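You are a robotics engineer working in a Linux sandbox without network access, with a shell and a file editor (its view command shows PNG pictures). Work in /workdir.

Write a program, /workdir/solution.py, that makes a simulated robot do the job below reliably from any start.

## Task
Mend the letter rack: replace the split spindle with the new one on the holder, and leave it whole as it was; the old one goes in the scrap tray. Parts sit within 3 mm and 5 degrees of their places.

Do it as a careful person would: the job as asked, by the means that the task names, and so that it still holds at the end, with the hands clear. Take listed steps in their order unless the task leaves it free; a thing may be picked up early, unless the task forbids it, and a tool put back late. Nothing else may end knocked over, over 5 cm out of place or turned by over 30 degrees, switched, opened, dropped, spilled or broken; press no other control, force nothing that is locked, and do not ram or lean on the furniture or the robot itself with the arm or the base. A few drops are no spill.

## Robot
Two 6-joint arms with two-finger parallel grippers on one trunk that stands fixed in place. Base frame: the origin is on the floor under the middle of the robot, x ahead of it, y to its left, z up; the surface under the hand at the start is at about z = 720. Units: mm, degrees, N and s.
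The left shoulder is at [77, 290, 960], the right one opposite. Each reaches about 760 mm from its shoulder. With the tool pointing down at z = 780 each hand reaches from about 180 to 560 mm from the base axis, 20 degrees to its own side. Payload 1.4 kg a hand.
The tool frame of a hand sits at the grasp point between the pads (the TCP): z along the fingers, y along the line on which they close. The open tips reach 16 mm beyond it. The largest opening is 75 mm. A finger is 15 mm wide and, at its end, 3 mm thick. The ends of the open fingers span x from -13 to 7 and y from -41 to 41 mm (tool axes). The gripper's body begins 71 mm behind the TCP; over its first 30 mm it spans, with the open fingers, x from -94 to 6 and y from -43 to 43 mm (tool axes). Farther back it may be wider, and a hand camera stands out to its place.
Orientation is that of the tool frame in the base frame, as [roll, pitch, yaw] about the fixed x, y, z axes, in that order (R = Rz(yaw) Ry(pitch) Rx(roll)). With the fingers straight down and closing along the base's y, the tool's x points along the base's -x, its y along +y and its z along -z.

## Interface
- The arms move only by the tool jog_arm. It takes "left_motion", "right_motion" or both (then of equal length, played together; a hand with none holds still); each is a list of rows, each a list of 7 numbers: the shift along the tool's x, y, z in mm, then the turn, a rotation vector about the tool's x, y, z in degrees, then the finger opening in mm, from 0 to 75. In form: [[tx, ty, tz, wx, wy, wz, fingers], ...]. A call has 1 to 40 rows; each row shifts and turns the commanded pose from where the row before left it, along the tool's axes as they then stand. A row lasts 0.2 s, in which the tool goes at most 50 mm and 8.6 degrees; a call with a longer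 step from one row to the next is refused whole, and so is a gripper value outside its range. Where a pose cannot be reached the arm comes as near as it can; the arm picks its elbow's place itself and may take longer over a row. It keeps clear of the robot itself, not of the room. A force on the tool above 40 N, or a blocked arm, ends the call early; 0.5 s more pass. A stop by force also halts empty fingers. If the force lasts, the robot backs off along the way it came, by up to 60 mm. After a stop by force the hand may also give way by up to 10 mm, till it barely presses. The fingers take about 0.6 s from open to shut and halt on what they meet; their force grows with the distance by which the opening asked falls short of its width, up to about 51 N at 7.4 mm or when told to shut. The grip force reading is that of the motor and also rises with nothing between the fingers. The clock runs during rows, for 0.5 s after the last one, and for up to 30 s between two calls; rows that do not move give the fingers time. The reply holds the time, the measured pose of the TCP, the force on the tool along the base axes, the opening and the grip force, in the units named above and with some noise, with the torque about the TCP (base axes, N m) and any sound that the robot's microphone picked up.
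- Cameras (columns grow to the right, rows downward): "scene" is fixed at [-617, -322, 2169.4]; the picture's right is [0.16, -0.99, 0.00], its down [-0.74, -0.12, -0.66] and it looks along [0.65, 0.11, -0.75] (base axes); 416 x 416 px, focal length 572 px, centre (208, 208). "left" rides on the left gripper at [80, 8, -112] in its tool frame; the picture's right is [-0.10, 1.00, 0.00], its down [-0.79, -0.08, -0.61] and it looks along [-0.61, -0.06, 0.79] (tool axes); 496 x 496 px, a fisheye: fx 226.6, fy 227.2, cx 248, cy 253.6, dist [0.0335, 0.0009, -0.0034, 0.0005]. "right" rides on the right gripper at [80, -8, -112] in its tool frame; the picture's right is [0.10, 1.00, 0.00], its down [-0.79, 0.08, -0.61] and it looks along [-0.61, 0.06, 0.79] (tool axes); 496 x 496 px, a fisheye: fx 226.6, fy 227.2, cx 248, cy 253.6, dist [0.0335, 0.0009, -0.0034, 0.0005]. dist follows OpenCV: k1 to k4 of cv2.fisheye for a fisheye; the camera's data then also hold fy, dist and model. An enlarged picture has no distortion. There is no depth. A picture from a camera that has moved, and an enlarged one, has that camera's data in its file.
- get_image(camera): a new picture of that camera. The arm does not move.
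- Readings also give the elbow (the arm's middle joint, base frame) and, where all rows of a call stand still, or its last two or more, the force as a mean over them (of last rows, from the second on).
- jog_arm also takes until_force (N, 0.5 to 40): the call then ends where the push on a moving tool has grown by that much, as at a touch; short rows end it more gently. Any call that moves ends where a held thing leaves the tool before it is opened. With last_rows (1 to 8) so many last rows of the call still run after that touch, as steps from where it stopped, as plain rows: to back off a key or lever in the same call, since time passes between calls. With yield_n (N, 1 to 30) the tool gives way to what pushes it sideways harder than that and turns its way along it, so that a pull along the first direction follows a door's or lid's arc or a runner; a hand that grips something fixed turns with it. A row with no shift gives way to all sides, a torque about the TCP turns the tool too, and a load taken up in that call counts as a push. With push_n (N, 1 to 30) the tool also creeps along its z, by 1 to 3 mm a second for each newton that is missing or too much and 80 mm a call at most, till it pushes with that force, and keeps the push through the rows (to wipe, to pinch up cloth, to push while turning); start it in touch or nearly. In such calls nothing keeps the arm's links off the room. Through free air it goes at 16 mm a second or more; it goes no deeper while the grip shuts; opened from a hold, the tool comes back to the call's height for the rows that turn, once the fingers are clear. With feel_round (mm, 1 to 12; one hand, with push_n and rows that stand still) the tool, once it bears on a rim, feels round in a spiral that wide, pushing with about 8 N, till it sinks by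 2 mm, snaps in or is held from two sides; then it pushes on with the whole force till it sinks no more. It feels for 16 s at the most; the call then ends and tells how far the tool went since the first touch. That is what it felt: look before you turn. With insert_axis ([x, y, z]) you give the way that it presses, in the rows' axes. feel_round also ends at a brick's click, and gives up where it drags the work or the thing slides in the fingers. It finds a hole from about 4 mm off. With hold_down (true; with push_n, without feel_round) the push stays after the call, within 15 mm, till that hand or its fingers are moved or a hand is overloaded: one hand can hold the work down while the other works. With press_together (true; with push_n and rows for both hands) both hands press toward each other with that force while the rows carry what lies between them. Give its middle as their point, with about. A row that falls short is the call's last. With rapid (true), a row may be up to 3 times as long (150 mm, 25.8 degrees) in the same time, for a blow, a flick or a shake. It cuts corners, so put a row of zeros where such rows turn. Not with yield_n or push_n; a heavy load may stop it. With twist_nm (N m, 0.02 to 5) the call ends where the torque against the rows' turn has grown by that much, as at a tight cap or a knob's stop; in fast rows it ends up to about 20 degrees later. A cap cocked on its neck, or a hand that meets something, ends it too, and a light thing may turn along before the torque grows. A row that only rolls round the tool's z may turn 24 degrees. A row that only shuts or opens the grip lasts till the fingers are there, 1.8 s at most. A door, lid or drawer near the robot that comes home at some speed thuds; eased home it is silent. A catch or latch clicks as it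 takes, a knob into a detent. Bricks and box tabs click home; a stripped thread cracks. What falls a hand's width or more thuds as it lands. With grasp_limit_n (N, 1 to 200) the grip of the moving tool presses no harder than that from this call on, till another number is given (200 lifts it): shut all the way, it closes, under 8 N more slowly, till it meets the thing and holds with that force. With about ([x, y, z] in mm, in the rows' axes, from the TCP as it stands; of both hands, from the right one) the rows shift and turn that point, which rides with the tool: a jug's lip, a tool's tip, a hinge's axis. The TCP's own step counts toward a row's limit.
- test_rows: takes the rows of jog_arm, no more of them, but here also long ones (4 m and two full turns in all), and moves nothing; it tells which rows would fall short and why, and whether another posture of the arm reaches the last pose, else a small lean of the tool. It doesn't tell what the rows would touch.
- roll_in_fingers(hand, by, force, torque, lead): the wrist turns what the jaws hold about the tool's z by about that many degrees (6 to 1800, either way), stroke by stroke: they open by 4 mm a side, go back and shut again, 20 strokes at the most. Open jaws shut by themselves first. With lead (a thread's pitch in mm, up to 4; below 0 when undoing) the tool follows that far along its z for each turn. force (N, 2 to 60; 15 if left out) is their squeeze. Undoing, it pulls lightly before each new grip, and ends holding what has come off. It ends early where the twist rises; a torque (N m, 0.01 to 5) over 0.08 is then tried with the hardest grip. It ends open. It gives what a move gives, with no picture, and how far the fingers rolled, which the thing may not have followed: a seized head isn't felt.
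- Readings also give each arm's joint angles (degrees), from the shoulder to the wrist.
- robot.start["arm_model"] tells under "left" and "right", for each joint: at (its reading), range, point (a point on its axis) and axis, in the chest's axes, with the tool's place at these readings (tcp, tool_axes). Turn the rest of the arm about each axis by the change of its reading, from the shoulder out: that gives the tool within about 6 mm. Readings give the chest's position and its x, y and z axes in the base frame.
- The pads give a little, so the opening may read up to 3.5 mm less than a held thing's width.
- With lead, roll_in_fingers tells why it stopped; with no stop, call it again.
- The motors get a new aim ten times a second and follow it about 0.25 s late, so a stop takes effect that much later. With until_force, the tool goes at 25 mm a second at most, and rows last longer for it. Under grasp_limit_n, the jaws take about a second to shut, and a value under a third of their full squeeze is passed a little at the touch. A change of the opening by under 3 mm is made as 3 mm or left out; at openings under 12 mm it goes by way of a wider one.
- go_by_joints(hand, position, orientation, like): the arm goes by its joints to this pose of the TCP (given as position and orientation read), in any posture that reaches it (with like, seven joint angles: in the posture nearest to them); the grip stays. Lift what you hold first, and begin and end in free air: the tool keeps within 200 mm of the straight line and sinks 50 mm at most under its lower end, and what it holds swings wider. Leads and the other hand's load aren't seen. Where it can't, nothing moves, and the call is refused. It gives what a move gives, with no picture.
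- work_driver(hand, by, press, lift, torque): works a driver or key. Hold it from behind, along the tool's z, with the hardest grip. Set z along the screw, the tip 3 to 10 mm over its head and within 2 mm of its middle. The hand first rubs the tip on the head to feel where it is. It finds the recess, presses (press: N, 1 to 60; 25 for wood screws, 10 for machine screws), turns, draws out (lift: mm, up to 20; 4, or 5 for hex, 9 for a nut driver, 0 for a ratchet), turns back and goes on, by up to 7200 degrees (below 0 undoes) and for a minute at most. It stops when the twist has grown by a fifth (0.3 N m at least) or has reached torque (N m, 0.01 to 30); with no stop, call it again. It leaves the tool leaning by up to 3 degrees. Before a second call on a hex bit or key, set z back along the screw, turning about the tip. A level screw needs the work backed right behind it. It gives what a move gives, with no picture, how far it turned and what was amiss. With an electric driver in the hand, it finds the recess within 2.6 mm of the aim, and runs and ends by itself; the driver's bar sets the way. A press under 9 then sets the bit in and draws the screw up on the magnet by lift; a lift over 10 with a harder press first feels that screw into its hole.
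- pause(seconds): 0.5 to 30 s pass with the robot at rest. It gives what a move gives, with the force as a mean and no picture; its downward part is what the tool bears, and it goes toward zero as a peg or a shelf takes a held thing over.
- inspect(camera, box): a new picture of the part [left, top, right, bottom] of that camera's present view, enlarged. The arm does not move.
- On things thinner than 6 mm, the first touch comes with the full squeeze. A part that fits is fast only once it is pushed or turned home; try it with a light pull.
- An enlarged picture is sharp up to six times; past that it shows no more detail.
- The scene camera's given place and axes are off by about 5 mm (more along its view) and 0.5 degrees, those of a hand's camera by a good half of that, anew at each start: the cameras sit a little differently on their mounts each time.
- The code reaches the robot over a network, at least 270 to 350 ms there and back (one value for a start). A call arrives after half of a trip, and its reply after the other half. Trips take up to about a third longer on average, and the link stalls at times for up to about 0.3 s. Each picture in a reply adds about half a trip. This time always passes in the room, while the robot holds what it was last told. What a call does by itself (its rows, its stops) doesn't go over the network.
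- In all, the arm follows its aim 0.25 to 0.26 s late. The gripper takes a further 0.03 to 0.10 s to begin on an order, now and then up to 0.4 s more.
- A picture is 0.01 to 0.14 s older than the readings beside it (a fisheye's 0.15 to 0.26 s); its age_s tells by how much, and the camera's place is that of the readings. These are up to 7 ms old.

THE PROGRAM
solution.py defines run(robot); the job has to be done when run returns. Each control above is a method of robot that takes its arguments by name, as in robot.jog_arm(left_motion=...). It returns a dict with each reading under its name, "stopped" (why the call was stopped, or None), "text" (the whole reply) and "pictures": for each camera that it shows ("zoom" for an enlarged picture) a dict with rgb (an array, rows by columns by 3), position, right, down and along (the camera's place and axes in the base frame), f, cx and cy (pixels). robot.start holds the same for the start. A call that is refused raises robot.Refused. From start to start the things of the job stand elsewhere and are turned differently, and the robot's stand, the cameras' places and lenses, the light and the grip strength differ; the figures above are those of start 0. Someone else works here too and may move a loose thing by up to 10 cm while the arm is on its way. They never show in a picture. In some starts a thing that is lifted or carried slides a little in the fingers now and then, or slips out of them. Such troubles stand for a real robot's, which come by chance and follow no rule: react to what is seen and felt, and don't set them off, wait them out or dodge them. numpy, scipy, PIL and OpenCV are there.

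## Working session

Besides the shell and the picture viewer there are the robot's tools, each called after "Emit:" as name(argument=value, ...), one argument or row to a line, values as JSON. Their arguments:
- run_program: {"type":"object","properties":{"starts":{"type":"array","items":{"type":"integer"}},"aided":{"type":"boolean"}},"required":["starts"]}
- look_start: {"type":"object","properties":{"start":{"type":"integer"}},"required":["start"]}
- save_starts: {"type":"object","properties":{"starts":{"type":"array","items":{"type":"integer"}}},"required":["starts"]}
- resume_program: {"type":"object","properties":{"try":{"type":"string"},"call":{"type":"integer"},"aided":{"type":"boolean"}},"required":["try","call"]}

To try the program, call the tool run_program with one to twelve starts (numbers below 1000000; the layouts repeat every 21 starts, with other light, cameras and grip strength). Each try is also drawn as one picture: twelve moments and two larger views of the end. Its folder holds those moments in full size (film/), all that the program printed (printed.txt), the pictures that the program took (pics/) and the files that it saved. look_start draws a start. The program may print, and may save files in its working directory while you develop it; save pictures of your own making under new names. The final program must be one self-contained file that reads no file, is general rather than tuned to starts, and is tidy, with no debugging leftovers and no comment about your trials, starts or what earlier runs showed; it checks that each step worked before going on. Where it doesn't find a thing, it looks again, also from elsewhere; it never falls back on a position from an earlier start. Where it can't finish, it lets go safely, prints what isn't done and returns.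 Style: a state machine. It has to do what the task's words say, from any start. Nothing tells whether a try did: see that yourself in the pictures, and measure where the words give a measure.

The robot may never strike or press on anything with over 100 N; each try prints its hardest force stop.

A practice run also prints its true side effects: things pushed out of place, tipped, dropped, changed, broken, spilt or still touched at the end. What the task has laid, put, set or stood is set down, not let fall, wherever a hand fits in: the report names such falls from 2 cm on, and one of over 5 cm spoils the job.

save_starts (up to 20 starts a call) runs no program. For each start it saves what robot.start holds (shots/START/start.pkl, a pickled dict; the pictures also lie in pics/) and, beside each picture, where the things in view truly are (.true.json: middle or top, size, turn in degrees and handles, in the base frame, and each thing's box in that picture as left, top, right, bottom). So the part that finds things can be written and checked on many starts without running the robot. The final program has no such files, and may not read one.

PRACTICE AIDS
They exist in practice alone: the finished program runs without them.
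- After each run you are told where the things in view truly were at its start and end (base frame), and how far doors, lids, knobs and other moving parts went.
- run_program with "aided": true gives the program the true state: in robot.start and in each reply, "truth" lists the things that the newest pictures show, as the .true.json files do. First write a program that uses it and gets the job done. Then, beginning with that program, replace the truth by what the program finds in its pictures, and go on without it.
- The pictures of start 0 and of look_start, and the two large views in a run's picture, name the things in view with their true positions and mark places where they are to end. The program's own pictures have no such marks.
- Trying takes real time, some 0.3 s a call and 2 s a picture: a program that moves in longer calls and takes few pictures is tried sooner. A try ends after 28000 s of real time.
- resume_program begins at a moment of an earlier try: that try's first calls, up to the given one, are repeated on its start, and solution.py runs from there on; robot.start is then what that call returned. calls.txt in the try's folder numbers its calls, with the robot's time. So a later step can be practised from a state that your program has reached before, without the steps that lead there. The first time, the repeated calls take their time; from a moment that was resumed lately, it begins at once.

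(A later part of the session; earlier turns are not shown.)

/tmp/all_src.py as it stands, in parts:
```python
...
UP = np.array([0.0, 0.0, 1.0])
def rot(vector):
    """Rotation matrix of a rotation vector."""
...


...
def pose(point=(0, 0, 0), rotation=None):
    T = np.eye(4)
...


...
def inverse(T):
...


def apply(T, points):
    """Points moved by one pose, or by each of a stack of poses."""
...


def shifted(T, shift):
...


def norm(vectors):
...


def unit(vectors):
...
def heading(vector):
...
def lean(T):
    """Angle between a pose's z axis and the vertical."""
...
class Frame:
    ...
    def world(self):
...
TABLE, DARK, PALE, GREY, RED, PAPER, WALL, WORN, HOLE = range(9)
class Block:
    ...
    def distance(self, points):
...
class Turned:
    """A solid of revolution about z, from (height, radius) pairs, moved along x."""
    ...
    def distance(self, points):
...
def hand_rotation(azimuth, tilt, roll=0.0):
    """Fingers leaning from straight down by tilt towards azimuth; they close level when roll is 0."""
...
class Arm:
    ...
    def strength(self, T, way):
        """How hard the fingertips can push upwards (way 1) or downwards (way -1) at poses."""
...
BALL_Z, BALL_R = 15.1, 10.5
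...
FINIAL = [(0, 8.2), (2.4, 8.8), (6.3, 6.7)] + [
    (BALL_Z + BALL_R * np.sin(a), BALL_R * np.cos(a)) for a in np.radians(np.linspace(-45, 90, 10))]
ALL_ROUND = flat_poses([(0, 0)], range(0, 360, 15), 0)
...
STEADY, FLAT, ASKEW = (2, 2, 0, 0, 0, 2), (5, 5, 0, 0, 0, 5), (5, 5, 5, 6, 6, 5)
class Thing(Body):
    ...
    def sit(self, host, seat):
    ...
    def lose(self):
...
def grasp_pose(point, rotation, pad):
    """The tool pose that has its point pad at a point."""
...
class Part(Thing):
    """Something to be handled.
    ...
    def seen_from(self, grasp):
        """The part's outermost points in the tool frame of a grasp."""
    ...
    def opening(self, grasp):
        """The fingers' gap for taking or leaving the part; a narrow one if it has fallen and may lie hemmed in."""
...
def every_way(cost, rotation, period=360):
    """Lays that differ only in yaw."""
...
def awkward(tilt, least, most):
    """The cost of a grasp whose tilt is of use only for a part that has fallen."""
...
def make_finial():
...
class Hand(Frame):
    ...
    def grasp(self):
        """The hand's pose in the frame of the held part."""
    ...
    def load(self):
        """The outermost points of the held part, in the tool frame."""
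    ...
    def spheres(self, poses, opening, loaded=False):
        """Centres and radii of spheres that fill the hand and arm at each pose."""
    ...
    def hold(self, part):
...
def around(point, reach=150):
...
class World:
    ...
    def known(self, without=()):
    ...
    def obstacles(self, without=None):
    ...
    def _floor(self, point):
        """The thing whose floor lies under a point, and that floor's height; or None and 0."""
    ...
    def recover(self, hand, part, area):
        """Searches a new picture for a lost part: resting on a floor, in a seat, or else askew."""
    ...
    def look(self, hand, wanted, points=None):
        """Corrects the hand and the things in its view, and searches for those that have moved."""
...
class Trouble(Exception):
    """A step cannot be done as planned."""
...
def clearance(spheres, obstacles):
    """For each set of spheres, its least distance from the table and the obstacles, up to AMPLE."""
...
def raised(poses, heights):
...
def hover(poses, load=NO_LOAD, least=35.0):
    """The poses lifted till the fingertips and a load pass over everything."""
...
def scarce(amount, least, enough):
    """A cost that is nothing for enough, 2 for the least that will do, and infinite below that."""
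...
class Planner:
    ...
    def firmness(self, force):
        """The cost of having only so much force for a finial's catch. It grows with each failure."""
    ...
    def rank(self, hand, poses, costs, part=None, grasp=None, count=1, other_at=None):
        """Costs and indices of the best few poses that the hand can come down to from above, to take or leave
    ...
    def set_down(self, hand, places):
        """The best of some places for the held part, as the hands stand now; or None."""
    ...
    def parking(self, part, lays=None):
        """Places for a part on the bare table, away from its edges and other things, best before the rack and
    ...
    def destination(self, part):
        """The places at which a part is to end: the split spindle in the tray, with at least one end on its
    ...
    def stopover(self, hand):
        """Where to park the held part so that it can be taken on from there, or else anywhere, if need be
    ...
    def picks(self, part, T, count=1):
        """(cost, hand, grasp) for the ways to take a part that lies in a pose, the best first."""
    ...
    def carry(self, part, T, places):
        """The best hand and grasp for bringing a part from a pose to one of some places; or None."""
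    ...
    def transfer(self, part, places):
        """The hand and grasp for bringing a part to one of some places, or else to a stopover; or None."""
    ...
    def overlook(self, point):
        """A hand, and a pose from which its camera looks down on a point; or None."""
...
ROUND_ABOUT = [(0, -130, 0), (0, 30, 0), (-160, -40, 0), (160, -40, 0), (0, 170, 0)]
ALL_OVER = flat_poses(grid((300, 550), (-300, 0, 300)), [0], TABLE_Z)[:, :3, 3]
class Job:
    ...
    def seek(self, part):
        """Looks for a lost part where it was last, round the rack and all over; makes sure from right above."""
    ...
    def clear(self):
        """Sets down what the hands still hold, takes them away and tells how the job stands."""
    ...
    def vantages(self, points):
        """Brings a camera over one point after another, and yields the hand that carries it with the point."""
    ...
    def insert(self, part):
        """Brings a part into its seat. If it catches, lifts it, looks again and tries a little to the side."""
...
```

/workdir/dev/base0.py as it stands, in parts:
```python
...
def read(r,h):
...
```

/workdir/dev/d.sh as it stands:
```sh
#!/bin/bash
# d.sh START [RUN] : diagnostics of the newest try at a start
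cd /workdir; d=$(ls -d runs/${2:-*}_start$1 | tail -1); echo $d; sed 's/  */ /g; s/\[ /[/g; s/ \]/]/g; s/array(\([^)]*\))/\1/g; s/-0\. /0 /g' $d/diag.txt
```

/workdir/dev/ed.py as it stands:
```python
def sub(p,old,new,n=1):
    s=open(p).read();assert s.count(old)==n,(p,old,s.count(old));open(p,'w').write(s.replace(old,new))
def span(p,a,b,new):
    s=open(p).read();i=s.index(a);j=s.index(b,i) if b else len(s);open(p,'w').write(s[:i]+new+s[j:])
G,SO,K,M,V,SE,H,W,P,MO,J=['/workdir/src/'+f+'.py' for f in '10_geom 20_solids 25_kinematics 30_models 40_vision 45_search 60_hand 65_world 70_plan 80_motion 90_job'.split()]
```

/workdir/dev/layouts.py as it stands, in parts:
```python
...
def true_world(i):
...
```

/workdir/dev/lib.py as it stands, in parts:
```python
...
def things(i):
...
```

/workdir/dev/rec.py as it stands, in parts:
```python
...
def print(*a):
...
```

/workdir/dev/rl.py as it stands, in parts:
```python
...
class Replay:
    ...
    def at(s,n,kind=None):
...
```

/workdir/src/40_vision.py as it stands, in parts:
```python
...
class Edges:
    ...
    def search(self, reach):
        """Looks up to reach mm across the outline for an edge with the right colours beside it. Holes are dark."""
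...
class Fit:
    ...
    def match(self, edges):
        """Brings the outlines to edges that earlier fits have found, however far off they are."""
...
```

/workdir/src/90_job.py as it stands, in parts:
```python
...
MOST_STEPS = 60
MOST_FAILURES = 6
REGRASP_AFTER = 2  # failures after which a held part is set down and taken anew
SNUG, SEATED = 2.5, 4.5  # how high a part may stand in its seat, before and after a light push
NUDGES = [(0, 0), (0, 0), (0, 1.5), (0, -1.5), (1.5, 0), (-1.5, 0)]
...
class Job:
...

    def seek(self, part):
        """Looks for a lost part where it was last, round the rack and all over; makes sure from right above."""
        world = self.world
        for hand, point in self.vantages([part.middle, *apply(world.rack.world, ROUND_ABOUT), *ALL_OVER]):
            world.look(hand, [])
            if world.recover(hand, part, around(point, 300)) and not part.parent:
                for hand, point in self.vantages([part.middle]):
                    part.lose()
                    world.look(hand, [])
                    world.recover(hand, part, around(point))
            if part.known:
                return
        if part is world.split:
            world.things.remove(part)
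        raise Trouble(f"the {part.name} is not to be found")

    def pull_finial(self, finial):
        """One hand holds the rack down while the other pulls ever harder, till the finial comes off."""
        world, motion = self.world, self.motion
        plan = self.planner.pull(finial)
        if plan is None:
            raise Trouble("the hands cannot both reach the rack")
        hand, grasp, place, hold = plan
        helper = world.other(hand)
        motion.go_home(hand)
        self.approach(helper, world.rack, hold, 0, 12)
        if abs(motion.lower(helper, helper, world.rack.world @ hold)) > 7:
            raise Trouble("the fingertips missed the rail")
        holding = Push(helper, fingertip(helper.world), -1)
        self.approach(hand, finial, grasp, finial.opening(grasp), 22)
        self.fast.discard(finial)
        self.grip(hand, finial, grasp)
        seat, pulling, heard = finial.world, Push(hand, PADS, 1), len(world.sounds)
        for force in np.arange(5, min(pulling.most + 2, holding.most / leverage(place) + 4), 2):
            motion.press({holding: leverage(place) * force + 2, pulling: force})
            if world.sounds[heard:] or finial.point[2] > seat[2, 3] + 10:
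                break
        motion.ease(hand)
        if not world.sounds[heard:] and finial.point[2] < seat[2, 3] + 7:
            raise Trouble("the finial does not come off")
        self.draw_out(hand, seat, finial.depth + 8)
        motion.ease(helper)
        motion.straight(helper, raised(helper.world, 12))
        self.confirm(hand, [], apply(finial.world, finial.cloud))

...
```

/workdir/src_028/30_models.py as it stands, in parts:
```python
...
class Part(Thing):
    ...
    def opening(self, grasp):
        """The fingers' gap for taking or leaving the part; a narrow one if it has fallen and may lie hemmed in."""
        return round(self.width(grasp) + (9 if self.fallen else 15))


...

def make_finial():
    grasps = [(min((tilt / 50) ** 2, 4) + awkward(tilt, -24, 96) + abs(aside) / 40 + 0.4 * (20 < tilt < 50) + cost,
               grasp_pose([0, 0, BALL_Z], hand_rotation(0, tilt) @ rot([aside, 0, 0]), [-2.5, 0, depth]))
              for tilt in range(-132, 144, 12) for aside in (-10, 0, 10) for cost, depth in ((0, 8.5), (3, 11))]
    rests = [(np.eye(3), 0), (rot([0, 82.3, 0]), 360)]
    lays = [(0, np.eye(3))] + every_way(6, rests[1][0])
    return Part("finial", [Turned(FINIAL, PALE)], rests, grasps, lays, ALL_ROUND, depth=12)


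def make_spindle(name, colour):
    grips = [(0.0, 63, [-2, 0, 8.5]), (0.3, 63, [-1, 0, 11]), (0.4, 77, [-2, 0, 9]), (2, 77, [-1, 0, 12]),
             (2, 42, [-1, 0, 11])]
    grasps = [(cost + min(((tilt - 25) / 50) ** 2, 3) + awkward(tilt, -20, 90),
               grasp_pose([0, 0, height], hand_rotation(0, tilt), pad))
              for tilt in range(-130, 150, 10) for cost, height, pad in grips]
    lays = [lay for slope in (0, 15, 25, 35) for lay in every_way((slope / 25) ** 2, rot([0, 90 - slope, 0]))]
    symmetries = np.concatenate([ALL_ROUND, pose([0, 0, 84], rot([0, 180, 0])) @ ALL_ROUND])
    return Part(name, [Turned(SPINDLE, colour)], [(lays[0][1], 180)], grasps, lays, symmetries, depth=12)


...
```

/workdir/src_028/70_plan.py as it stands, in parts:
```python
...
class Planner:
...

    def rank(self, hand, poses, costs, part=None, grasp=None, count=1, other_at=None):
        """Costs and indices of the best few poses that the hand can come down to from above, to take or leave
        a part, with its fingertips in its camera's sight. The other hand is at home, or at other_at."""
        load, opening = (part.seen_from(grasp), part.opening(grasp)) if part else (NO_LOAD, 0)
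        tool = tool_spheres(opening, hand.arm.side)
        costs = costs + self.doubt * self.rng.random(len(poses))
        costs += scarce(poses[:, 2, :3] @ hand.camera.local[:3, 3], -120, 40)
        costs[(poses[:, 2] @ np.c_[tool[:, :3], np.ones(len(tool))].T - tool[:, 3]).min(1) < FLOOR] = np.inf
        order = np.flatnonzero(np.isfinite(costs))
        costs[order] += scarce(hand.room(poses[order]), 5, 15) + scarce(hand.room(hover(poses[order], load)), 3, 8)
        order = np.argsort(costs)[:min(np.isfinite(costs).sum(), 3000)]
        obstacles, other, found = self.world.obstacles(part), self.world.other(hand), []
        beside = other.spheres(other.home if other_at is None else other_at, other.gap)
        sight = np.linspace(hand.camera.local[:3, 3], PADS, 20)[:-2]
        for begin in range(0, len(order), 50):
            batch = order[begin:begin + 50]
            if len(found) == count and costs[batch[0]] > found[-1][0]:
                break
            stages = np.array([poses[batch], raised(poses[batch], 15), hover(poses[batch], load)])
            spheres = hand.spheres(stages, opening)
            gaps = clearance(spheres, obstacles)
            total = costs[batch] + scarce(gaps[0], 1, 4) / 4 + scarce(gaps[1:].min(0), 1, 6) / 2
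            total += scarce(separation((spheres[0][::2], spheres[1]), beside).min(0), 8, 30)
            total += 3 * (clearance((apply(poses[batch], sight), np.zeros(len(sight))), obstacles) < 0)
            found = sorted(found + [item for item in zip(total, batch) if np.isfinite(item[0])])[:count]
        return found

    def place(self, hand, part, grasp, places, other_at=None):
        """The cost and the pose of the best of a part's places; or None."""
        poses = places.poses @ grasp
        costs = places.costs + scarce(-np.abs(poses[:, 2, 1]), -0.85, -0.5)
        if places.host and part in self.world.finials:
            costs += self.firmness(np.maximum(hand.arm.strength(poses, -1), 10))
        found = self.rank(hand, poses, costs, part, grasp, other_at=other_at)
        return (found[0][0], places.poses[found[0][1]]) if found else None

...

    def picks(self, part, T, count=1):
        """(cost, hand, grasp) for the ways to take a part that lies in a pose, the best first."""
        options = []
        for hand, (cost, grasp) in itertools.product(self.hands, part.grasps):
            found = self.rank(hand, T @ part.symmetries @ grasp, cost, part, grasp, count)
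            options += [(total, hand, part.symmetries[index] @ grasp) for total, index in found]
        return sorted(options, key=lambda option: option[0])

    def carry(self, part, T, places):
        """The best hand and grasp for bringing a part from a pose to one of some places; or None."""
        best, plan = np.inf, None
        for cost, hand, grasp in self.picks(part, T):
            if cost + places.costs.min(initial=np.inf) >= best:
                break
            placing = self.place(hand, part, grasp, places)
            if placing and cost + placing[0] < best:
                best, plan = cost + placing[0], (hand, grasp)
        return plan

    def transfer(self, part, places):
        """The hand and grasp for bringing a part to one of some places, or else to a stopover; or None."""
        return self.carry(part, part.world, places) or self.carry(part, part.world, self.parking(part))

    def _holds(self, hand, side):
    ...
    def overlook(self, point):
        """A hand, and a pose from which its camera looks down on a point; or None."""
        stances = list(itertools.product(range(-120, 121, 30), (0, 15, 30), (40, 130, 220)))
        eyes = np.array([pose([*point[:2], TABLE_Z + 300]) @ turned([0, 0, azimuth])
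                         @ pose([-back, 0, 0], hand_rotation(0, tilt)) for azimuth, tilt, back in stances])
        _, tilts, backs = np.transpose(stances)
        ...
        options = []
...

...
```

```bash
cd /workdir/dev; cat t_fall.py; cat layouts.py | head -40; sed -n 1,40p t_nom.py
```

```text
"plan feasibility for parts lying at random places near the rack"
from layouts import *
import time
rng=np.random.default_rng(int(sys.argv[2]));kind=sys.argv[1];tally={}
for i in range(21):
  for rep in range(2):
    W=true_world(i);W.table.bare[:]=1;P=Planner(W)
    for h in W.hands:h.local=h.home;h.gap=0
    for k,f in enumerate(W.finials):f.sit(None,pose([200,-500+40*k,720]))
    if kind!='finial':W.rail.sit(None,pose([200,500,720]))
    if kind=='new':W.split.sit(None,pose([200,400,720]))
    part=dict(finial=W.finials[0],new=W.new,split=W.split,rail=W.rail,side=W.rail)[kind]
    rest=part.rests[-1 if kind!='rail' else 0][0]
    while True:
        p=apply(W.rack.world,[rng.uniform(-170,170),rng.uniform(-120,130),0]);T=pose(p,rot([0,0,rng.uniform(0,360)]))@rest
        T=shifted(T,UP*W._floor(p)[1]);pts=apply(T,part.spheres[:,:3])
        if min(t.distance(pts).min() for t in W.known([part]))>min(part.spheres[0,3],5.8)-.5:break
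    part.sit(None,T);part.spread=ASKEW;t=time.time();res='';T0=T
    for step in range(3):
        plan=P.transfer(part,P.destination(part))
        if not plan:res+='nopick';break
        h,g=plan;h.local=raised(part.world@g,6);part.local=raised(part.local,6);h.hold(part)
        if P.set_down(h,P.destination(part)) is not None:res+='direct';break
        T=P.stopover(h)
        if T is None:res+='stuck';break
        res+='park,';h.let_go().sit(None,part.settled(T));part.spread=FLAT;h.local=h.home
    tally[res]=tally.get(res,0)+1
    if res not in('direct','park,direct') or time.time()-t>20:print(i,res,p[:2].round(),'in rack',apply(inverse(W.rack.world),p)[:2].round(),'yaw',round(heading((inverse(W.rack.world)@T0)[:3,part.axis])),'%.0fs'%(time.time()-t))
print(kind,tally)
from lib import *
import types
LEAF={1:(783,-2,-87),2:(693,300,-46),3:(734,293,-35),4:(718,254,-41),6:(853,-79,-92),7:(797,-19,-89),11:(637,332,-45),16:(791,32,-87),17:(829,-200,-125),18:(917,-75,-88),20:(840,256,-92)}
def true_world(i):
    th=[]
    for j in (i%21,i%21+21):
        if j<40:th+=things(j)
    W=World(types.SimpleNamespace(start=start(i)))
    def put(b,n,d=None):
        t=[t for t in th if t['name']==n]
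        x,y,a=(*t[0]['centre'][:2],t[0]['yaw']) if t else d
        b.sit(None,flat_pose([x,y,720],a))
    put(W.rack,'split spindle');put(W.holder,'holder');put(W.tray,'scrap tray',(696,-19,51));put(W.leaflet,'letter rack leaflet',LEAF.get(i%21))
    return W
def desc(h,T):
    q,room,_=h.arm.solve(T);z=T[:3,2]
    return '%s t%2.0f az%4.0f q6%4.0f room%3.0f'%(h.name[0],np.degrees(np.arccos(-z[2])),heading(z),q[5],room)
"nominal plans for all layouts"
from layouts import *
import time
for i in range(21):
    W=true_world(i);W.table.bare[:]=1;P=Planner(W);out='%2d'%i
    for h in W.hands:h.local=h.home;h.gap=0
    def move(part,dest):
        global out
        plan=P.transfer(part,P.destination(part) if dest else P.parking(part))
        if not plan: out+=' |%s NOPICK'%part.name[:3];return
        h,g=plan;out+=' |%s %s'%(part.name[:3],desc(h,part.world@g)[:13]);T0=part.world
        h.local=raised(part.world@g,6);part.ride_on(None);part.local=raised(part.local,6);h.hold(part)
        pl=P.destination(part);T=P.set_down(h,pl) if dest else P.stopover(h)
        out+=' > '+(desc(h,T@g)[2:13]+('' if dest else str(T[:2,3].round())) if T is not None else 'NONE')
        h.let_go().sit(None,T if T is not None else T0)
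        if dest:part.ride_on(pl.host)
        h.local=h.home
    for k,f in enumerate(W.finials):f.sit(None,pose([200,-500+40*k,720]))
    move(W.rail,False);move(W.split,True);move(W.new,True);move(W.rail,True)
    print(out,flush=True)
```

```bash
cd /workdir/dev; cat > t_hem.py <<'E'
"t_hem.py KIND SEED: can a part that lies hard by the rack (or in its slot) be picked?"
from layouts import *
import time
rng=np.random.default_rng(int(sys.argv[2]));kind=sys.argv[1];tally={};t00=time.time()
for i in range(21):
  W=true_world(i);W.table.bare[:]=1;P=Planner(W)
  for rep in range(int(sys.argv[3])):
    for h in W.hands:h.local=h.home;h.gap=0
    for k,f in enumerate(W.finials):f.sit(None,pose([200,-500+40*k,720]))
    if kind!='finial':W.rail.sit(None,pose([200,500,720]))
    if kind=='new':W.split.sit(None,pose([200,400,720]))
    part=dict(finial=W.finials[0],new=W.new,split=W.split,rail=W.rail,side=W.rail)[kind]
    rest=part.rests[-1 if kind!='rail' else 0][0]
    while True:
        p=apply(W.rack.world,[rng.uniform(-130,130),rng.uniform(-60,110),0]);T=pose(p,rot([0,0,rng.uniform(0,360)]))@rest
        fl=W._floor(p)[1];T=shifted(T,UP*fl);pts=apply(T,part.spheres[:,:3])
        if min(t.distance(pts).min() for t in W.known([part]))>min(part.spheres[0,3],9.8)-.5:break
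    part.sit(None,T);part.spread=ASKEW;part.fallen=True
    res=next((d for d in (0,0.5,1,2) if not setattr(P,'doubt',d) and P.picks(part,T)),None);key=('slot' if fl else 'table',res)
    tally[key]=tally.get(key,0)+1
    if res is None:print(i,p[:2].round(),'in rack',apply(inverse(W.rack.world),p)[:2].round(),'yaw',round(heading((inverse(W.rack.world)@T)[:3,part.axis])),flush=True)
print(kind,tally,round(time.time()-t00))
E
(timeout 550 python3 t_hem.py new 1 4 > /tmp/h2.txt &); timeout 550 python3 t_hem.py finial 1 6; cat /tmp/h2.txt
```

```text
0 [340.  52.] in rack [-57.  22.] yaw 95
1 [ 581. -117.] in rack [-58. -33.] yaw 150
1 [ 483. -232.] in rack [72. 44.] yaw 131
1 [ 660. -156.] in rack [-120.   30.] yaw -34
1 [ 661. -176.] in rack [-114.   49.] yaw 108
1 [ 543. -193.] in rack [ 2. 27.] yaw 72
2 [ 409. -103.] in rack [ 75. -27.] yaw -24
2 [507. -38.] in rack [94. 89.] yaw -143
2 [457. -97.] in rack [103.  12.] yaw -101
3 [562. -75.] in rack [85. 91.] yaw -44
3 [437. -66.] in rack [ 50. -30.] yaw -139
3 [479.  36.] in rack [-41.  32.] yaw 149
4 [340. -42.] in rack [-111.  -16.] yaw -37
4 [415. -77.] in rack [-35.  16.] yaw -180
4 [339. -56.] in rack [-101.  -25.] yaw 150
4 [ 502. -136.] in rack [67. 41.] yaw 18
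5 [387. -21.] in rack [49. 25.] yaw -121
5 [367. -14.] in rack [70. 29.] yaw -95
5 [455. -63.] in rack [-31.  26.] yaw -143
6 [622.  63.] in rack [ -2. 105.] yaw -171
6 [537.  -9.] in rack [65. 15.] yaw 161
6 [613. 171.] in rack [-110.  104.] yaw -80
6 [552. -15.] in rack [71. 30.] yaw -54
7 [484. -36.] in rack [ 57. -13.] yaw 139
7 [515.  10.] in rack [10. 17.] yaw 76
8 [402. -36.] in rack [39. 43.] yaw 131
9 [492. -95.] in rack [111.  46.] yaw 109
9 [461. -25.] in rack [34. 45.] yaw 79
9 [514.  -6.] in rack [ 38. 101.] yaw -167
10 [443.  71.] in rack [-58.  34.] yaw -76
11 [412. -90.] in rack [-59.  38.] yaw -55
11 [ 470. -123.] in rack [ 6. 21.] yaw -150
12 [340. -96.] in rack [107.  28.] yaw -135
12 [419.  79.] in rack [-85.  22.] yaw -109
12 [370. -27.] in rack [32. 25.] yaw 129
12 [414.  86.] in rack [-88.  15.] yaw -86
13 [441.  86.] in rack [-79.  21.] yaw -136
13 [453. -74.] in rack [82. 19.] yaw -177
13 [523.  70.] in rack [-56. 101.] yaw 71
14 [492.  35.] in rack [-86.  44.] yaw 87
14 [576. -91.] in rack [59. 88.] yaw 91
14 [ 484. -114.] in rack [54. -8.] yaw -102
14 [564. -50.] in rack [16. 88.] yaw 144
15 [ 573. -103.] in rack [-103.    7.] yaw -100
15 [456. -69.] in rack [15. 38.] yaw -102
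15 [422. -45.] in rack [56. 35.] yaw 3
15 [ 513. -171.] in rack [-87.  96.] yaw -92
16 [564. -63.] in rack [-55. 104.] yaw -176
16 [ 566. -174.] in rack [ 56. 104.] yaw 4
16 [506. -60.] in rack [-59.  47.] yaw 18
16 [463. -15.] in rack [-105.    4.] yaw -107
17 [576. 189.] in rack [-76.  35.] yaw 41
17 [525. 135.] in rack [-4. 20.] yaw 75
18 [523. 187.] in rack [-17.  42.] yaw -82
18 [585. 207.] in rack [-45. 101.] yaw 86
18 [494.  98.] in rack [75. 25.] yaw 179
19 [449.  53.] in rack [11. 24.] yaw 70
19 [417. 115.] in rack [-17.  88.] yaw 134
20 [492.  97.] in rack [59. 22.] yaw 21
20 [515. 190.] in rack [-36.  32.] yaw -129
20 [559.  50.] in rack [95. 96.] yaw -35
20 [450.  58.] in rack [103. -14.] yaw 93
20 [506. 183.] in rack [-28.  25.] yaw 163
finial {('table', 0): 61, ('slot', None): 36, ('table', None): 27, ('slot', 0): 2} 102
1 [ 661. -176.] in rack [-114.   49.] yaw 108
1 [573. -92.] in rack [-59. -59.] yaw 33
3 [559.  13.] in rack [ -2. 105.] yaw -179
5 [425. -34.] in rack [10. 17.] yaw -164
6 [620.  23.] in rack [ 38. 101.] yaw -148
7 [546. -97.] in rack [116.  50.] yaw -58
8 [389. -21.] in rack [32. 25.] yaw 132
11 [454. -97.] in rack [-17.  42.] yaw -165
13 [452.  -3.] in rack [11. 24.] yaw 159
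13 [525.  14.] in rack [ 1. 98.] yaw 169
14 [490. -26.] in rack [-28.  25.] yaw 138
19 [394.  63.] in rack [-44.  38.] yaw -4
new {('table', 0): 57, ('slot', 0): 15, ('table', None): 6, ('slot', None): 6} 41
```

```bash
cd /workdir/dev; cat > t_slips.py <<'E'
import glob,re,pickle,numpy as np
tot=0
for d in sorted(glob.glob('/workdir/runs/0[12]*_start*')):
    run=int(d.split('/')[-1][:3])
    try:t=open(d+'/diag.txt').read().split('\n')
    except Exception:continue
    if run<16:continue
    tot+=run not in(25,26);state=''
    for k,l in enumerate(t):
        if re.match(r'[A-Z_]+ ',l):state=l
        if 'left the tool' in l:
            n=int(re.search(r'#(\d+)',l)[1]);st,L,*_=pickle.load(open(d+'/log.pkl','rb'));kw=L[n-1][1];h='left' if 'left_motion' in kw else 'right'
            rec=[x for x in t[k:] if ' recover ' in x and 'in rack' in x][:1]
            print(d[14:],state,'#%d'%n,re.search(r'row \d+',l)[0],'of',len(kw[h+'_motion']),'z',L[n-1][2][h+'_position'][2],'|',t[k-1].split()[:3],re.sub(' +',' ',rec[0][rec[0].index('in rack'):])[:50] if rec else None)
print(tot)
E
python3 t_slips.py
```

```text
020_start0 PARK rail #190 row 18 of 40 z 880.7 | ['PARK', 'rail'] None
021_start11 PARK rail #195 row 8 of 14 z 876.2 | ['PARK', 'rail'] None
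021_start3 FIT_FINIAL finial #441 row 9 of 9 z 877.2 | ['#440', 'look', 'rz'] None
023_start16 PARK finial #61 row 10 of 10 z 777.4 | ['#60', 'look', 'r'] None
025_start13 PARK finial #124 row 7 of 10 z 797.7 | ['#123', 'look', 'r'] in rack', array([167.1, -74.9, 10.1]), 'lean 82', 
025_start6 FIT_SPINDLE new spindle #363 row 7 of 7 z 919.7 | ['#362', 'look', 'rz'] in rack', array([212.5, -28.8, 7.5]), 'lean 90', '
026_start43 PULL_FINIAL finial #299 row 11 of 20 z 835.4 | ['#298', 'push', 'r'] None
027_start47 PARK finial #129 row 9 of 10 z 781.9 | ['#128', 'look', 'l'] in rack', array([ -5.5, -139.5, 10.6]), 'lean 8', 
027_start56 FIT_FINIAL finial #401 row 9 of 9 z 878.2 | ['#400', 'look', 'lz'] in rack', array([-226.7, 22.3, 10.1]), 'lean 82', 
028_start68 PARK finial #135 row 9 of 10 z 780.4 | ['#134', 'look', 'l'] in rack', array([-58. , -33.5, 10.1]), 'lean 82', 
68
```

```bash
cd /workdir/dev; python3 - <<'E'
from ed import *
span(M,"def make_finial","def make_spindle",'''def make_finial():
    """If the finial lies hemmed in, it is taken slantwise or end to end, which will do to move it clear."""
    grasps = [(min((tilt / 50) ** 2, 4) + awkward(tilt, -24, 96) + abs(aside) / 40 + 0.4 * (20 < tilt < 50) + cost,
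               grasp_pose([0, 0, BALL_Z], hand_rotation(0, tilt) @ rot([aside, 0, 0]), [-2.5, 0, depth]))
              for tilt in range(-132, 144, 12) for aside in (-10, 0, 10) for cost, depth in ((0, 8.5), (3, 11))]
    for slant, roll in itertools.product((-70, -50, -30, 30, 50, 70, 90, -90), range(0, 360, 30)):
        across = rot([slant, 0, 0]) @ hand_rotation(0, roll)
        foot = np.abs(BALL_Z * across[2, 1]) + FINIAL[0][1] * np.cos(np.radians(slant))
        grasps += [(10, grasp_pose([0, 0, BALL_Z], across, [-2, np.sign(across[2, 1]) * (foot - BALL_R) / 2, 10.5]))]
    rests = [(np.eye(3), 0), (rot([0, 82.3, 0]), 360)]
    lays = [(0, np.eye(3))] + every_way(6, rests[1][0])
    return Part("finial", [Turned(FINIAL, PALE)], rests, grasps, lays, ALL_ROUND, depth=12)


''')
E
grep -n -A8 "def hand_rotation" ../src/*.py; python3 - <<'E'
from lib import *
f=make_finial()
for c,g in f.grasps[138::7]:
    y=f.seen_from(g)[:,1];print(c,g[2,:3],y.min().round(1),y.max().round(1))
E
timeout 550 python3 t_hem.py finial 1 6 | grep -v "rack \[ *-\?[0-8]\?[0-9]\. *[1-4][0-9]\.\]"
```

```text
../src/25_kinematics.py:12:def hand_rotation(azimuth, tilt, roll=0.0):
../src/25_kinematics.py-13-    """Fingers leaning from straight down by tilt towards azimuth; they close level when roll is 0."""
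../src/25_kinematics.py-14-    return rot([0, 0, azimuth]) @ rot([0, -tilt, 0]) @ np.diag([-1.0, 1, -1]) @ rot([0, 0, roll])
../src/25_kinematics.py-15-
../src/25_kinematics.py-16-
../src/25_kinematics.py-17-class Arm:
../src/25_kinematics.py-18-    """Forward and inverse kinematics, from the robot's own description of an arm."""
../src/25_kinematics.py-19-
../src/25_kinematics.py-20-    def __init__(self, start, name):
10 [ 0.   -0.94 -0.34] -13.7 13.7
10 [ 0.17 -0.94  0.3 ] -13.7 13.7
10 [-0.56 -0.77 -0.32] -13.6 13.7
10 [ 0.64 -0.77  0.  ] -13.6 13.7
10 [-0.75 -0.5   0.43] -12.6 12.6
10 [ 0.43 -0.5  -0.75] -12.6 12.6
10 [-0.    0.5   0.87] -12.6 12.6
10 [-0.32  0.77 -0.56] -13.7 13.6
10 [0.56 0.77 0.32] -13.7 13.6
10 [-0.34  0.94 -0.  ] -13.7 13.7
10 [ 0.3   0.94 -0.17] -13.7 13.7
10 [-0.  1.  0.] -12.8 12.8
10 [ 0. -1. -0.] -12.8 12.8
10 [ 0. -1.  0.] -12.8 12.8
1 [ 660. -156.] in rack [-120.   30.] yaw -34
1 [ 661. -176.] in rack [-114.   49.] yaw 108
2 [457. -97.] in rack [103.  12.] yaw -101
3 [562. -75.] in rack [85. 91.] yaw -44
6 [622.  63.] in rack [ -2. 105.] yaw -171
6 [613. 171.] in rack [-110.  104.] yaw -80
7 [484. -36.] in rack [ 57. -13.] yaw 139
13 [523.  70.] in rack [-56. 101.] yaw 71
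14 [576. -91.] in rack [59. 88.] yaw 91
14 [ 484. -114.] in rack [54. -8.] yaw -102
14 [564. -50.] in rack [16. 88.] yaw 144
15 [ 573. -103.] in rack [-103.    7.] yaw -100
16 [564. -63.] in rack [-55. 104.] yaw -176
16 [ 566. -174.] in rack [ 56. 104.] yaw 4
18 [585. 207.] in rack [-45. 101.] yaw 86
finial {('table', 0): 75, ('slot', None): 35, ('table', None): 13, ('slot', 0): 3} 144
```

```bash
cd /workdir/dev; python3 - <<'E'
from ed import *
sub(M,"itertools.product((-70, -50, -30, 30, 50, 70, 90, -90), range(0, 360, 30))","itertools.product((-75, -50, -30, 30, 50, 75), range(0, 360, 20))")
E
cat > t_why2.py <<'E'
from layouts import *
for i,x,y,yaw in [(4,76,29,96),(1,72,44,131),(5,70,29,-95),(12,-85,22,-109),(13,82,19,-177),(14,-86,44,87),(18,75,25,179),(20,59,22,21),(2,103,12,-101),(15,-103,7,-100),(3,85,91,-44)]:
    W=true_world(i);W.table.bare[:]=1;P=Planner(W)
    for h in W.hands:h.local=h.home;h.gap=0
    for k,f in enumerate(W.finials):f.sit(None,pose([200,-500+40*k,720]))
    part=W.finials[0];T=W.rack.world@pose([x,y,0],rot([0,0,yaw]))@part.rests[1][0];T=shifted(T,UP*W._floor(apply(T,part.centre))[1]);part.sit(None,T);part.fallen=True
    out=[]
    for h in W.hands:
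        G=np.array([g for c,g in part.grasps]);poses=(T@part.symmetries[:,None]@G).reshape(-1,4,4);op=np.tile([part.opening(g) for g in G],24)
        ok=(poses[:,2,2]<-0.1);poses,op=poses[ok],op[ok]
        room=np.minimum(h.room(poses)-5,h.room(hover(poses))-3);g0=np.zeros(len(poses));g1=g0.copy();ob=W.obstacles(part)
        for o in set(op):
            m=op==o;g0[m]=clearance(h.spheres(poses[m],o),ob);g1[m]=np.min([clearance(h.spheres(raised(poses[m],z),o),ob) for z in(15,40,70)],0)
        r=room>0;out.append('%s reach %d free %d both %d best %.1f +above %.1f'%(h.name[0],r.sum(),(g0>1).sum(),(r&(g0>1)).sum(),g0[r].max(),np.minimum(g0,g1)[r].max()))
    print(i,x,y,'|',' | '.join(out),len(P.picks(part,T)))
E
python3 t_why2.py
```

```text
4 76 29 | l reach 493 free 0 both 0 best -10.8 +above -11.5 | r reach 668 free 0 both 0 best -3.2 +above -5.1 0
1 72 44 | l reach 129 free 0 both 0 best -9.1 +above -10.3 | r reach 686 free 0 both 0 best -5.7 +above -5.7 0
5 70 29 | l reach 947 free 0 both 0 best -1.6 +above -5.1 | r reach 783 free 0 both 0 best -1.6 +above -3.8 0
12 -85 22 | l reach 791 free 0 both 0 best 0.5 +above -0.1 | r reach 757 free 0 both 0 best -5.8 +above -7.2 0
13 82 19 | l reach 718 free 0 both 0 best -1.5 +above -6.9 | r reach 746 free 0 both 0 best -1.3 +above -1.7 0
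14 -86 44 | l reach 526 free 0 both 0 best -0.6 +above -0.6 | r reach 469 free 0 both 0 best -2.6 +above -3.7 0
18 75 25 | l reach 939 free 0 both 0 best -5.2 +above -5.8 | r reach 383 free 0 both 0 best -3.3 +above -3.6 0
20 59 22 | l reach 593 free 0 both 0 best 0.4 +above -7.7 | r reach 692 free 0 both 0 best -4.3 +above -4.3 0
2 103 12 | l reach 727 free 4 both 0 best -7.6 +above -10.9 | r reach 762 free 3 both 0 best 0.8 +above 0.8 0
15 -103 7 | l reach 393 free 2 both 0 best -11.0 +above -11.0 | r reach 455 free 2 both 0 best -4.7 +above -5.0 0
3 85 91 | l reach 481 free 31 both 0 best -14.9 +above -15.9 | r reach 683 free 30 both 0 best -4.1 +above -4.1 0
```

```bash
cd /workdir/dev; python3 - <<'E'
from ed import *
sub(P,'''    def rank(self, hand, poses, costs, part=None, grasp=None, count=1, other_at=None):
        """Costs and indices of the best few poses that the hand can come down to from above, to take or leave
        a part, with its fingertips in its camera's sight. The other hand is at home, or at other_at."""
''','''    def rank(self, hand, poses, costs, part=None, grasp=None, count=1, other_at=None, slack=0):
        """Costs and indices of the best few poses that the hand can come down to from above, to take or leave
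        a part, with its fingertips in its camera's sight. The other hand is at home, or at other_at. With slack,
        the hand may brush things by that much."""
''')
sub(P,"            gaps = clearance(spheres, obstacles)\n            total","            gaps = clearance(spheres, obstacles) + slack\n            total")
sub(P,'''            costs += self.firmness(np.maximum(hand.arm.strength(poses, -1), 10))
''','''            costs += self.firmness(np.maximum(hand.arm.strength(poses, -1), 10))
            costs += scarce(-abs(grasp[2, 1]), -0.35, -0.3)
''')
sub(P,"def picks(self, part, T, count=1):","def picks(self, part, T, count=1, slack=0):")
sub(P,"cost, part, grasp, count)","cost, part, grasp, count, slack=slack)")
sub(P,"def carry(self, part, T, places):","def carry(self, part, T, places, slack=0):")
sub(P,"in self.picks(part, T):","in self.picks(part, T, slack=slack):")
sub(P,'''        return self.carry(part, part.world, places) or self.carry(part, part.world, self.parking(part))
''','''        plan = self.carry(part, part.world, places)
        for slack in (0, 2, 4, 7):
            plan = plan or self.carry(part, part.world, self.parking(part), slack)
        return plan
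''')
sub(M,"(9 if self.fallen else 15)","(8 if self.fallen else 15)")
sub('t_hem.py',"res=next((d for d in (0,0.5,1,2) if not setattr(P,'doubt',d) and P.picks(part,T)),None)","res=next((d for d in (0,2,4,7) if P.picks(part,T,slack=d)),None)")
E
(timeout 570 python3 t_hem.py new 1 4 > /tmp/h2.txt &); timeout 570 python3 t_hem.py finial 1 4; cat /tmp/h2.txt
```

```text
1 [ 598. -170.] in rack [-57.  22.] yaw 154
2 [399. -13.] in rack [ 2. 27.] yaw -42
3 [563. -84.] in rack [94. 89.] yaw -112
5 [461. -74.] in rack [-41.  32.] yaw -78
6 [601.  37.] in rack [22. 83.] yaw -12
7 [538. -48.] in rack [67. 41.] yaw 61
7 [522. -30.] in rack [49. 25.] yaw 119
9 [418.  27.] in rack [-31.  26.] yaw 73
12 [384. -41.] in rack [39. 43.] yaw 128
14 [528. -80.] in rack [34. 45.] yaw 85
14 [583. -67.] in rack [ 38. 101.] yaw -161
15 [ 520. -103.] in rack [-58.  34.] yaw 52
17 [569. 173.] in rack [-59.  38.] yaw 51
18 [499. 167.] in rack [ 6. 21.] yaw -67
18 [499. 141.] in rack [32. 25.] yaw 111
finial {('table', 0): 55, ('slot', None): 12, ('slot', 7): 3, ('table', None): 3, ('table', 2): 3, ('slot', 2): 4, ('slot', 0): 3, ('slot', 4): 1} 88
1 [ 661. -176.] in rack [-114.   49.] yaw 108
3 [559.  13.] in rack [ -2. 105.] yaw -179
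6 [620.  23.] in rack [ 38. 101.] yaw -148
11 [454. -97.] in rack [-17.  42.] yaw -165
new {('table', 0): 57, ('slot', 0): 15, ('table', None): 3, ('table', 2): 2, ('slot', 4): 2, ('slot', 7): 2, ('slot', None): 1, ('table', 7): 1, ('slot', 2): 1} 40
```

```bash
cd /workdir; bash dev/d.sh 68 028 | cut -c1-170 | sed -n '95,112p'; cd dev; S=480 python3 pv.py 68 028 149 162 165 167
```

```text
 #168 look r d[-2.2 3.5 0.5] e[0.7 -0.1 0.4 1. 0 0.3] rac0.8 tra0.8 rai0.9 spi0.5
 #171 locate r finial None
 #174 locate r finial None
 #174 recover finial False 1s
 #175 travel r t30 az30 q6 -6 room22 [508. -107. 964.] off [0.1 1.7 -2.1]
 #176 look r d[0.2 0.6 0.5] e[0.7 -0.1 0.3 1. 0 0.3] rac0.8 tra0.8 rai0.9 spl0.6 spi0.7 spi0.6
 #179 locate r finial None
 #180 locate r finial None
 #180 recover finial False 2s
 #181 travel r t30 az0 q6 -5 room22 [300. -320. 1060.] off [1. -0.3 -0.2]
 #182 travel l t0 az0 q6 -41 room23 [312. 56. 908.] off [-1.1 0.4 2.]
 #183 look l d[0.7 -0.4 -0.5] e[-1.2 0.4 -0.3 3.1 0.1 -1.7] rac0.9 tra0.9 rai0.9 fin0.5 spl0.6 spi0.7 spi0.5
 #185 locate l finial ('0.70', 60, [516.4, -24.2, 728.6], 164, 82)
 #185 recover finial ([504.3, -20.9, 730.1], 'in rack', [-59.2, -34.2, 10.1], 'lean 82', '', None) 1s
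 #186 travel l t30 az0 q6 -5 room22 [300. 320. 1060.] off [2. -0.5 0.4]
 #187 travel r t30 az30 q6 3 room15 [496. -16. 964.] off [0.3 -2.2 2.]
 #188 look r d[1. -1.9 0.3] e[0.5 -0.2 0.4 1. 0.1 0.2] rac0.8 tra0.8 rai0.9 spl0.3 spi0.7
 #191 locate r finial None
4
```

View /workdir/view/a.png

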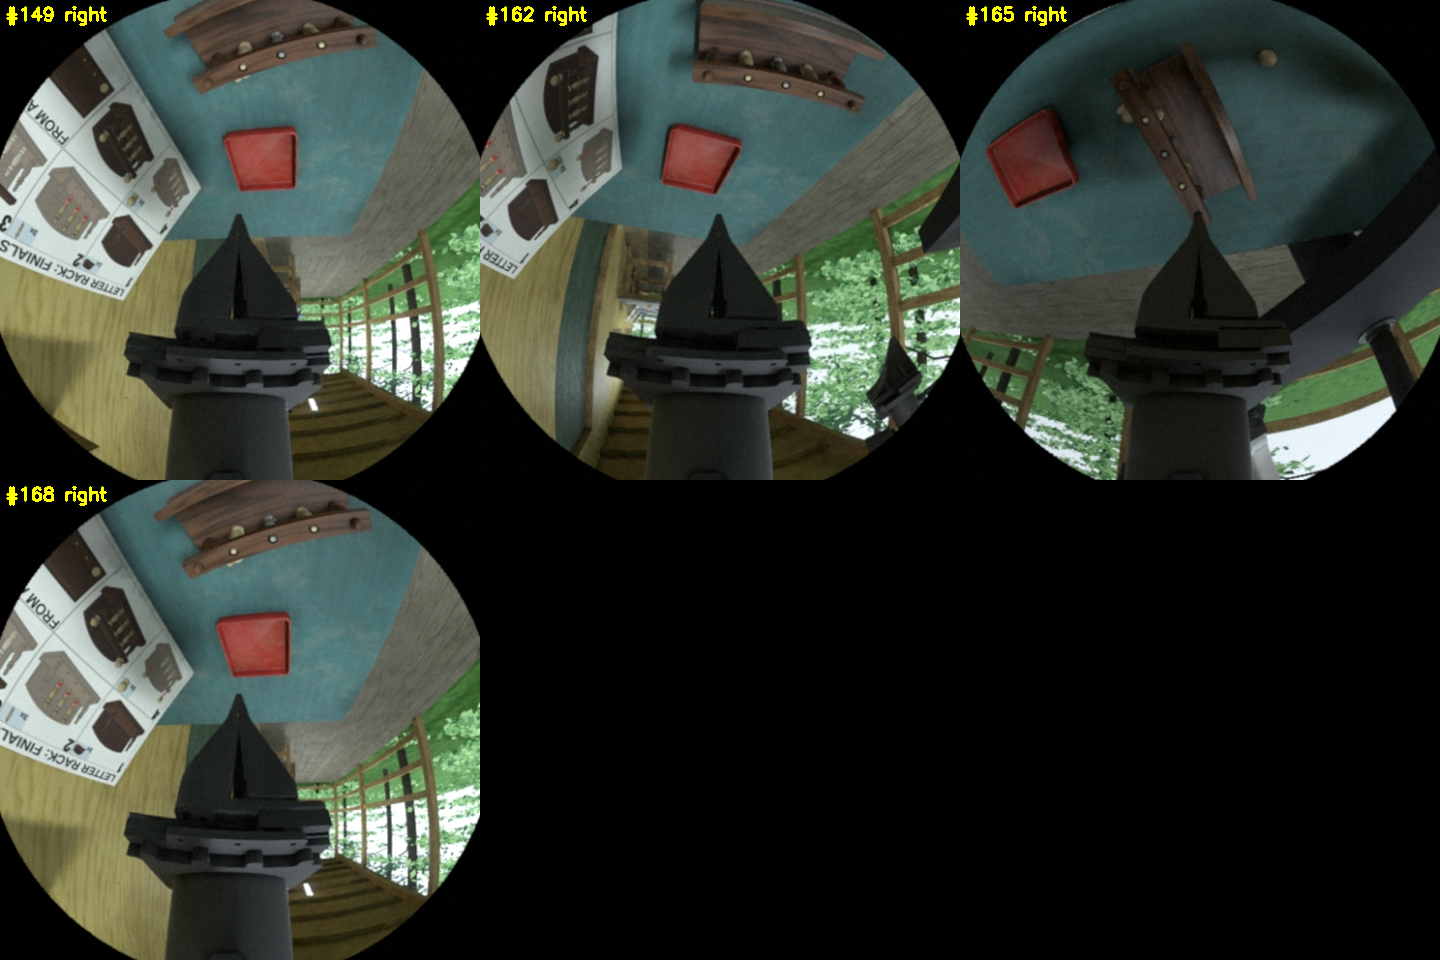

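```bash
cd /workdir/dev; python3 - <<'E'
from ed import *
span(J,"    def seek","    def pull_finial",'''    def seek(self, part):
        """Looks for a lost part where it was last, round the rack and all over. Each find is looked at again
        from above; it counts when it is in a seat or the tray, or when two looks agree on it."""
        world, finds = self.world, []
        points = [part.middle, *apply(world.rack.world, ROUND_ABOUT), *ALL_OVER]
        while points and len(finds) < MOST_FINDS:
            for hand, point in self.vantages([points.pop(0)]):
                world.look(hand, [])
                if world.recover(hand, part, around(point, 300)):
                    if part.parent or any(norm(part.middle - find) < 15 for find in finds):
                        return
                    finds.append(part.middle)
                    points.insert(0, part.middle)
                    part.lose()
        if part is world.split:
            world.things.remove(part)
        raise Trouble(f"the {part.name} is not to be found")

''')
sub(J,"MOST_FAILURES = 6\n","MOST_FAILURES = 6\nMOST_FINDS = 8\n")
sub(P,'''        """A hand, and a pose from which its camera looks down on a point; or None."""
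        stances = list(itertools.product(range(-120, 121, 30), (0, 15, 30), (40, 130, 220)))
''','''        """A hand, and a pose from which its camera looks down on a point, if it can unhindered; or None."""
        stances = list(itertools.product(range(-180, 180, 30), (0, 15, 30), (40, 130, 220)))
''')
sub(P,'''        options = []
        for hand in self.hands:
            poses = eyes @''','''        sights = point + np.arange(30, 150, 6)[:, None] * unit(eyes[:, None, :3, 3] - point)
        costs += np.clip(12 - clearance((sights, 0.0), self.world.obstacles()), 0, 16) / 3
        options = []
        for hand in self.hands:
            poses = eyes @''')
sub(P,"costs += 3 * (clearance(","XX",0)
sub(P,"total += 3 * (clearance((apply(poses[batch], sight), np.zeros(len(sight))), obstacles) < 0)","total += 3 * (clearance((apply(poses[batch], sight), 0.0), obstacles) < 0)")
E
cat > t_68.py <<'E'
from rl import *
R=Replay(68,'028');W=R.W;P=Planner(W)
h,fin,area=R.at(145,'recover');W.recover(h,fin,area);p=fin.middle;fin.lose()
for pt in [p,*apply(W.rack.world,ROUND_ABOUT),*ALL_OVER]:
    o=P.overlook(pt)
    if o:print(pt.round(),o[0].name,'eye in rack',apply(inverse(W.rack.world),(o[1]@o[0].camera.local)[:3,3]).round(),'pt',apply(inverse(W.rack.world),pt).round())
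    else:print(pt,None)
fin,=R.at(539,'FIT_FINIAL');fin.fallen=True
h,g=P.transfer(fin,P.destination(fin));print(h.name,g[2,:3],(fin.world@g)[:3,2])
h.local=raised(fin.world@g,6);fin.local=raised(fin.local,6);h.hold(fin);print(P.set_down(h,P.destination(fin)));T=P.stopover(h);print(T[:3,3],lean(T))
E
time python3 t_68.py
```

```text
[503. -21. 730.] left eye in rack [ 133. -143.  300.] pt [-58. -33.  10.]
[502.  92. 720.] left eye in rack [ 130. -129.  300.] pt [   0. -130.    0.]
[421. -46. 720.] right eye in rack [-40.  30. 300.] pt [ 0. 30.  0.]
[594. -67. 720.] right eye in rack [-51. 151. 300.] pt [-160.  -40.    0.]
[318.  95. 720.] left eye in rack [140. -75. 300.] pt [160. -40.   0.]
[ 350. -167.  720.] right eye in rack [ 20. 135. 300.] pt [ -0. 170.   0.]
[ 300. -300.  720.] right eye in rack [-23. 270. 300.] pt [-23. 310.   0.]
[300.   0. 720.] left eye in rack [108.  16. 300.] pt [128.  51.   0.]
[300. 300. 720.] left eye in rack [ 279. -248.  300.] pt [ 279. -208.    0.]
[ 550. -300.  720.] right eye in rack [-175.  297.  300.] pt [-239.  184.    0.]
[550.   0. 720.] left eye in rack [ 103. -184.  300.] pt [-88. -75.   0.]
[550. 300. 720.] left eye in rack [  63. -374.  300.] pt [  63. -334.    0.]
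left [-0.87  0.   -0.5 ] [ 0.02 -0.44 -0.9 ]
[[  0.97  -0.26   0.   370.56]
 [  0.26   0.97   0.    15.99]
 [  0.     0.     1.   810.2 ]
 [  0.     0.     0.     1.  ]]
[443.66 139.01 728.4 ] 82.3
real	0m3.717s
user	0m3.580s
sys	0m0.300s
```

```bash
cd /workdir; cat dev/x_drop.py; cat dev/judge.py
```

```text
# ---- dev: artificial drops, by opening the fingers for a moment while a part is carried
DROP = dict(rng=None, due={}, count=0)
DROP_P = {'finial': 0.22, 'rail': 0.3, 'split spindle': 0.2, 'new spindle': 0.3}
DROP_MOST = 2
_old_hold = Hand.hold
def _hold(hand, part):
    _old_hold(hand, part)
    if DROP['rng'] is None: DROP['rng'] = np.random.default_rng(int(abs(hand.read[:3, 3]).sum() * 1000) % 99991)
    rng = DROP['rng']; DROP['due'].pop(hand, None)
    if DROP['count'] < DROP_MOST and rng.random() < DROP_P.get(part.name, 0):
        DROP['due'][hand] = dict(z=hand.read[2, 3] + 50, rows=int(rng.uniform(5, 15)), armed=False)
Hand.hold = _hold
_old_rows = Hand.rows
def _rows(hand, commands):
    rows = _old_rows(hand, commands); d = DROP['due'].get(hand)
    if d and hand.held:
        for k, c in enumerate(commands):
            d['armed'] |= c[2, 3] > d['z']
            d['rows'] -= d['armed']
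            if d['rows'] <= 0:
                rows += [[0, 0, 0, 0, 0, 0, 0.0] for _ in range(min(40, k + 8) - len(rows))]
                if len(rows) < k + 8: break
                for r in rows[k:k + 3]: r[6] = hand.gap + 10
                print('  trouble: (injected drop of the %s at %s, in rack %s)' % (hand.held.name, (c @ inverse(hand.grasp))[:3, 3].round(), apply(inverse(DROP['world'].rack.world), (c @ inverse(hand.grasp))[:3, 3]).round()))
                DROP['count'] += 1; del DROP['due'][hand]
                break
        else: d['rows'] -= 4 * d['armed']
    return rows
Hand.rows = _rows
_old_init = World.__init__
def _init(w, robot):
    _old_init(w, robot); DROP['world'] = w
World.__init__ = _init
"judge.py RUN : end state by the newest truth of each aided try"
import pickle,glob,sys,numpy as np
for d in sorted(glob.glob('/workdir/runs/%s_start*'%sys.argv[1]),key=lambda d:int(d.split('start')[1])):
    st,L,sn=pickle.load(open(d+'/log.pkl','rb'));th={}
    for name,kw,r in L:
        now={}
        for t in r.get('truth') or []:now.setdefault(t['name'],[]).append(t)
            if len(v)>=dict([('spindle',3),('ball finial',2)]).get(k,1):th[k]=v
    rk=th['letter rack'][0];a=np.radians(rk['yaw']);R=np.array([[np.cos(a),np.sin(a),0],[-np.sin(a),np.cos(a),0],[0,0,1]])
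    loc=lambda t:R@(np.array(t['centre'])-rk['centre'])+[0,28.25,52]
    worst=0;tilt=0
    for k,goals in (('spindle',[(-37,0,48),(0,0,48),(37,0,48)]),('top rail',[(0,0,84)]),('ball finial',[(-74,0,103),(74,0,103)])):
        for g in goals:
            e,t=min((np.linalg.norm(loc(t)-g),t['tilt']) for t in th[k]);worst=max(worst,e);tilt=max(tilt,min(t,180-t))
    sp=th['split spindle'][0];tr=th['scrap tray'][0]
    print(d.split('/')[-1],'worst %.1f tilt %d'%(worst,tilt),'rail tilt',th['top rail'][0]['tilt'],'yaw',(th['top rail'][0]['yaw']-rk['yaw']+180)%360-180,'split',np.subtract(sp['centre'],tr['centre']),'OK' if worst<3 and np.linalg.norm(np.subtract(sp['centre'],tr['centre']))<70 else 'FAILED')
```

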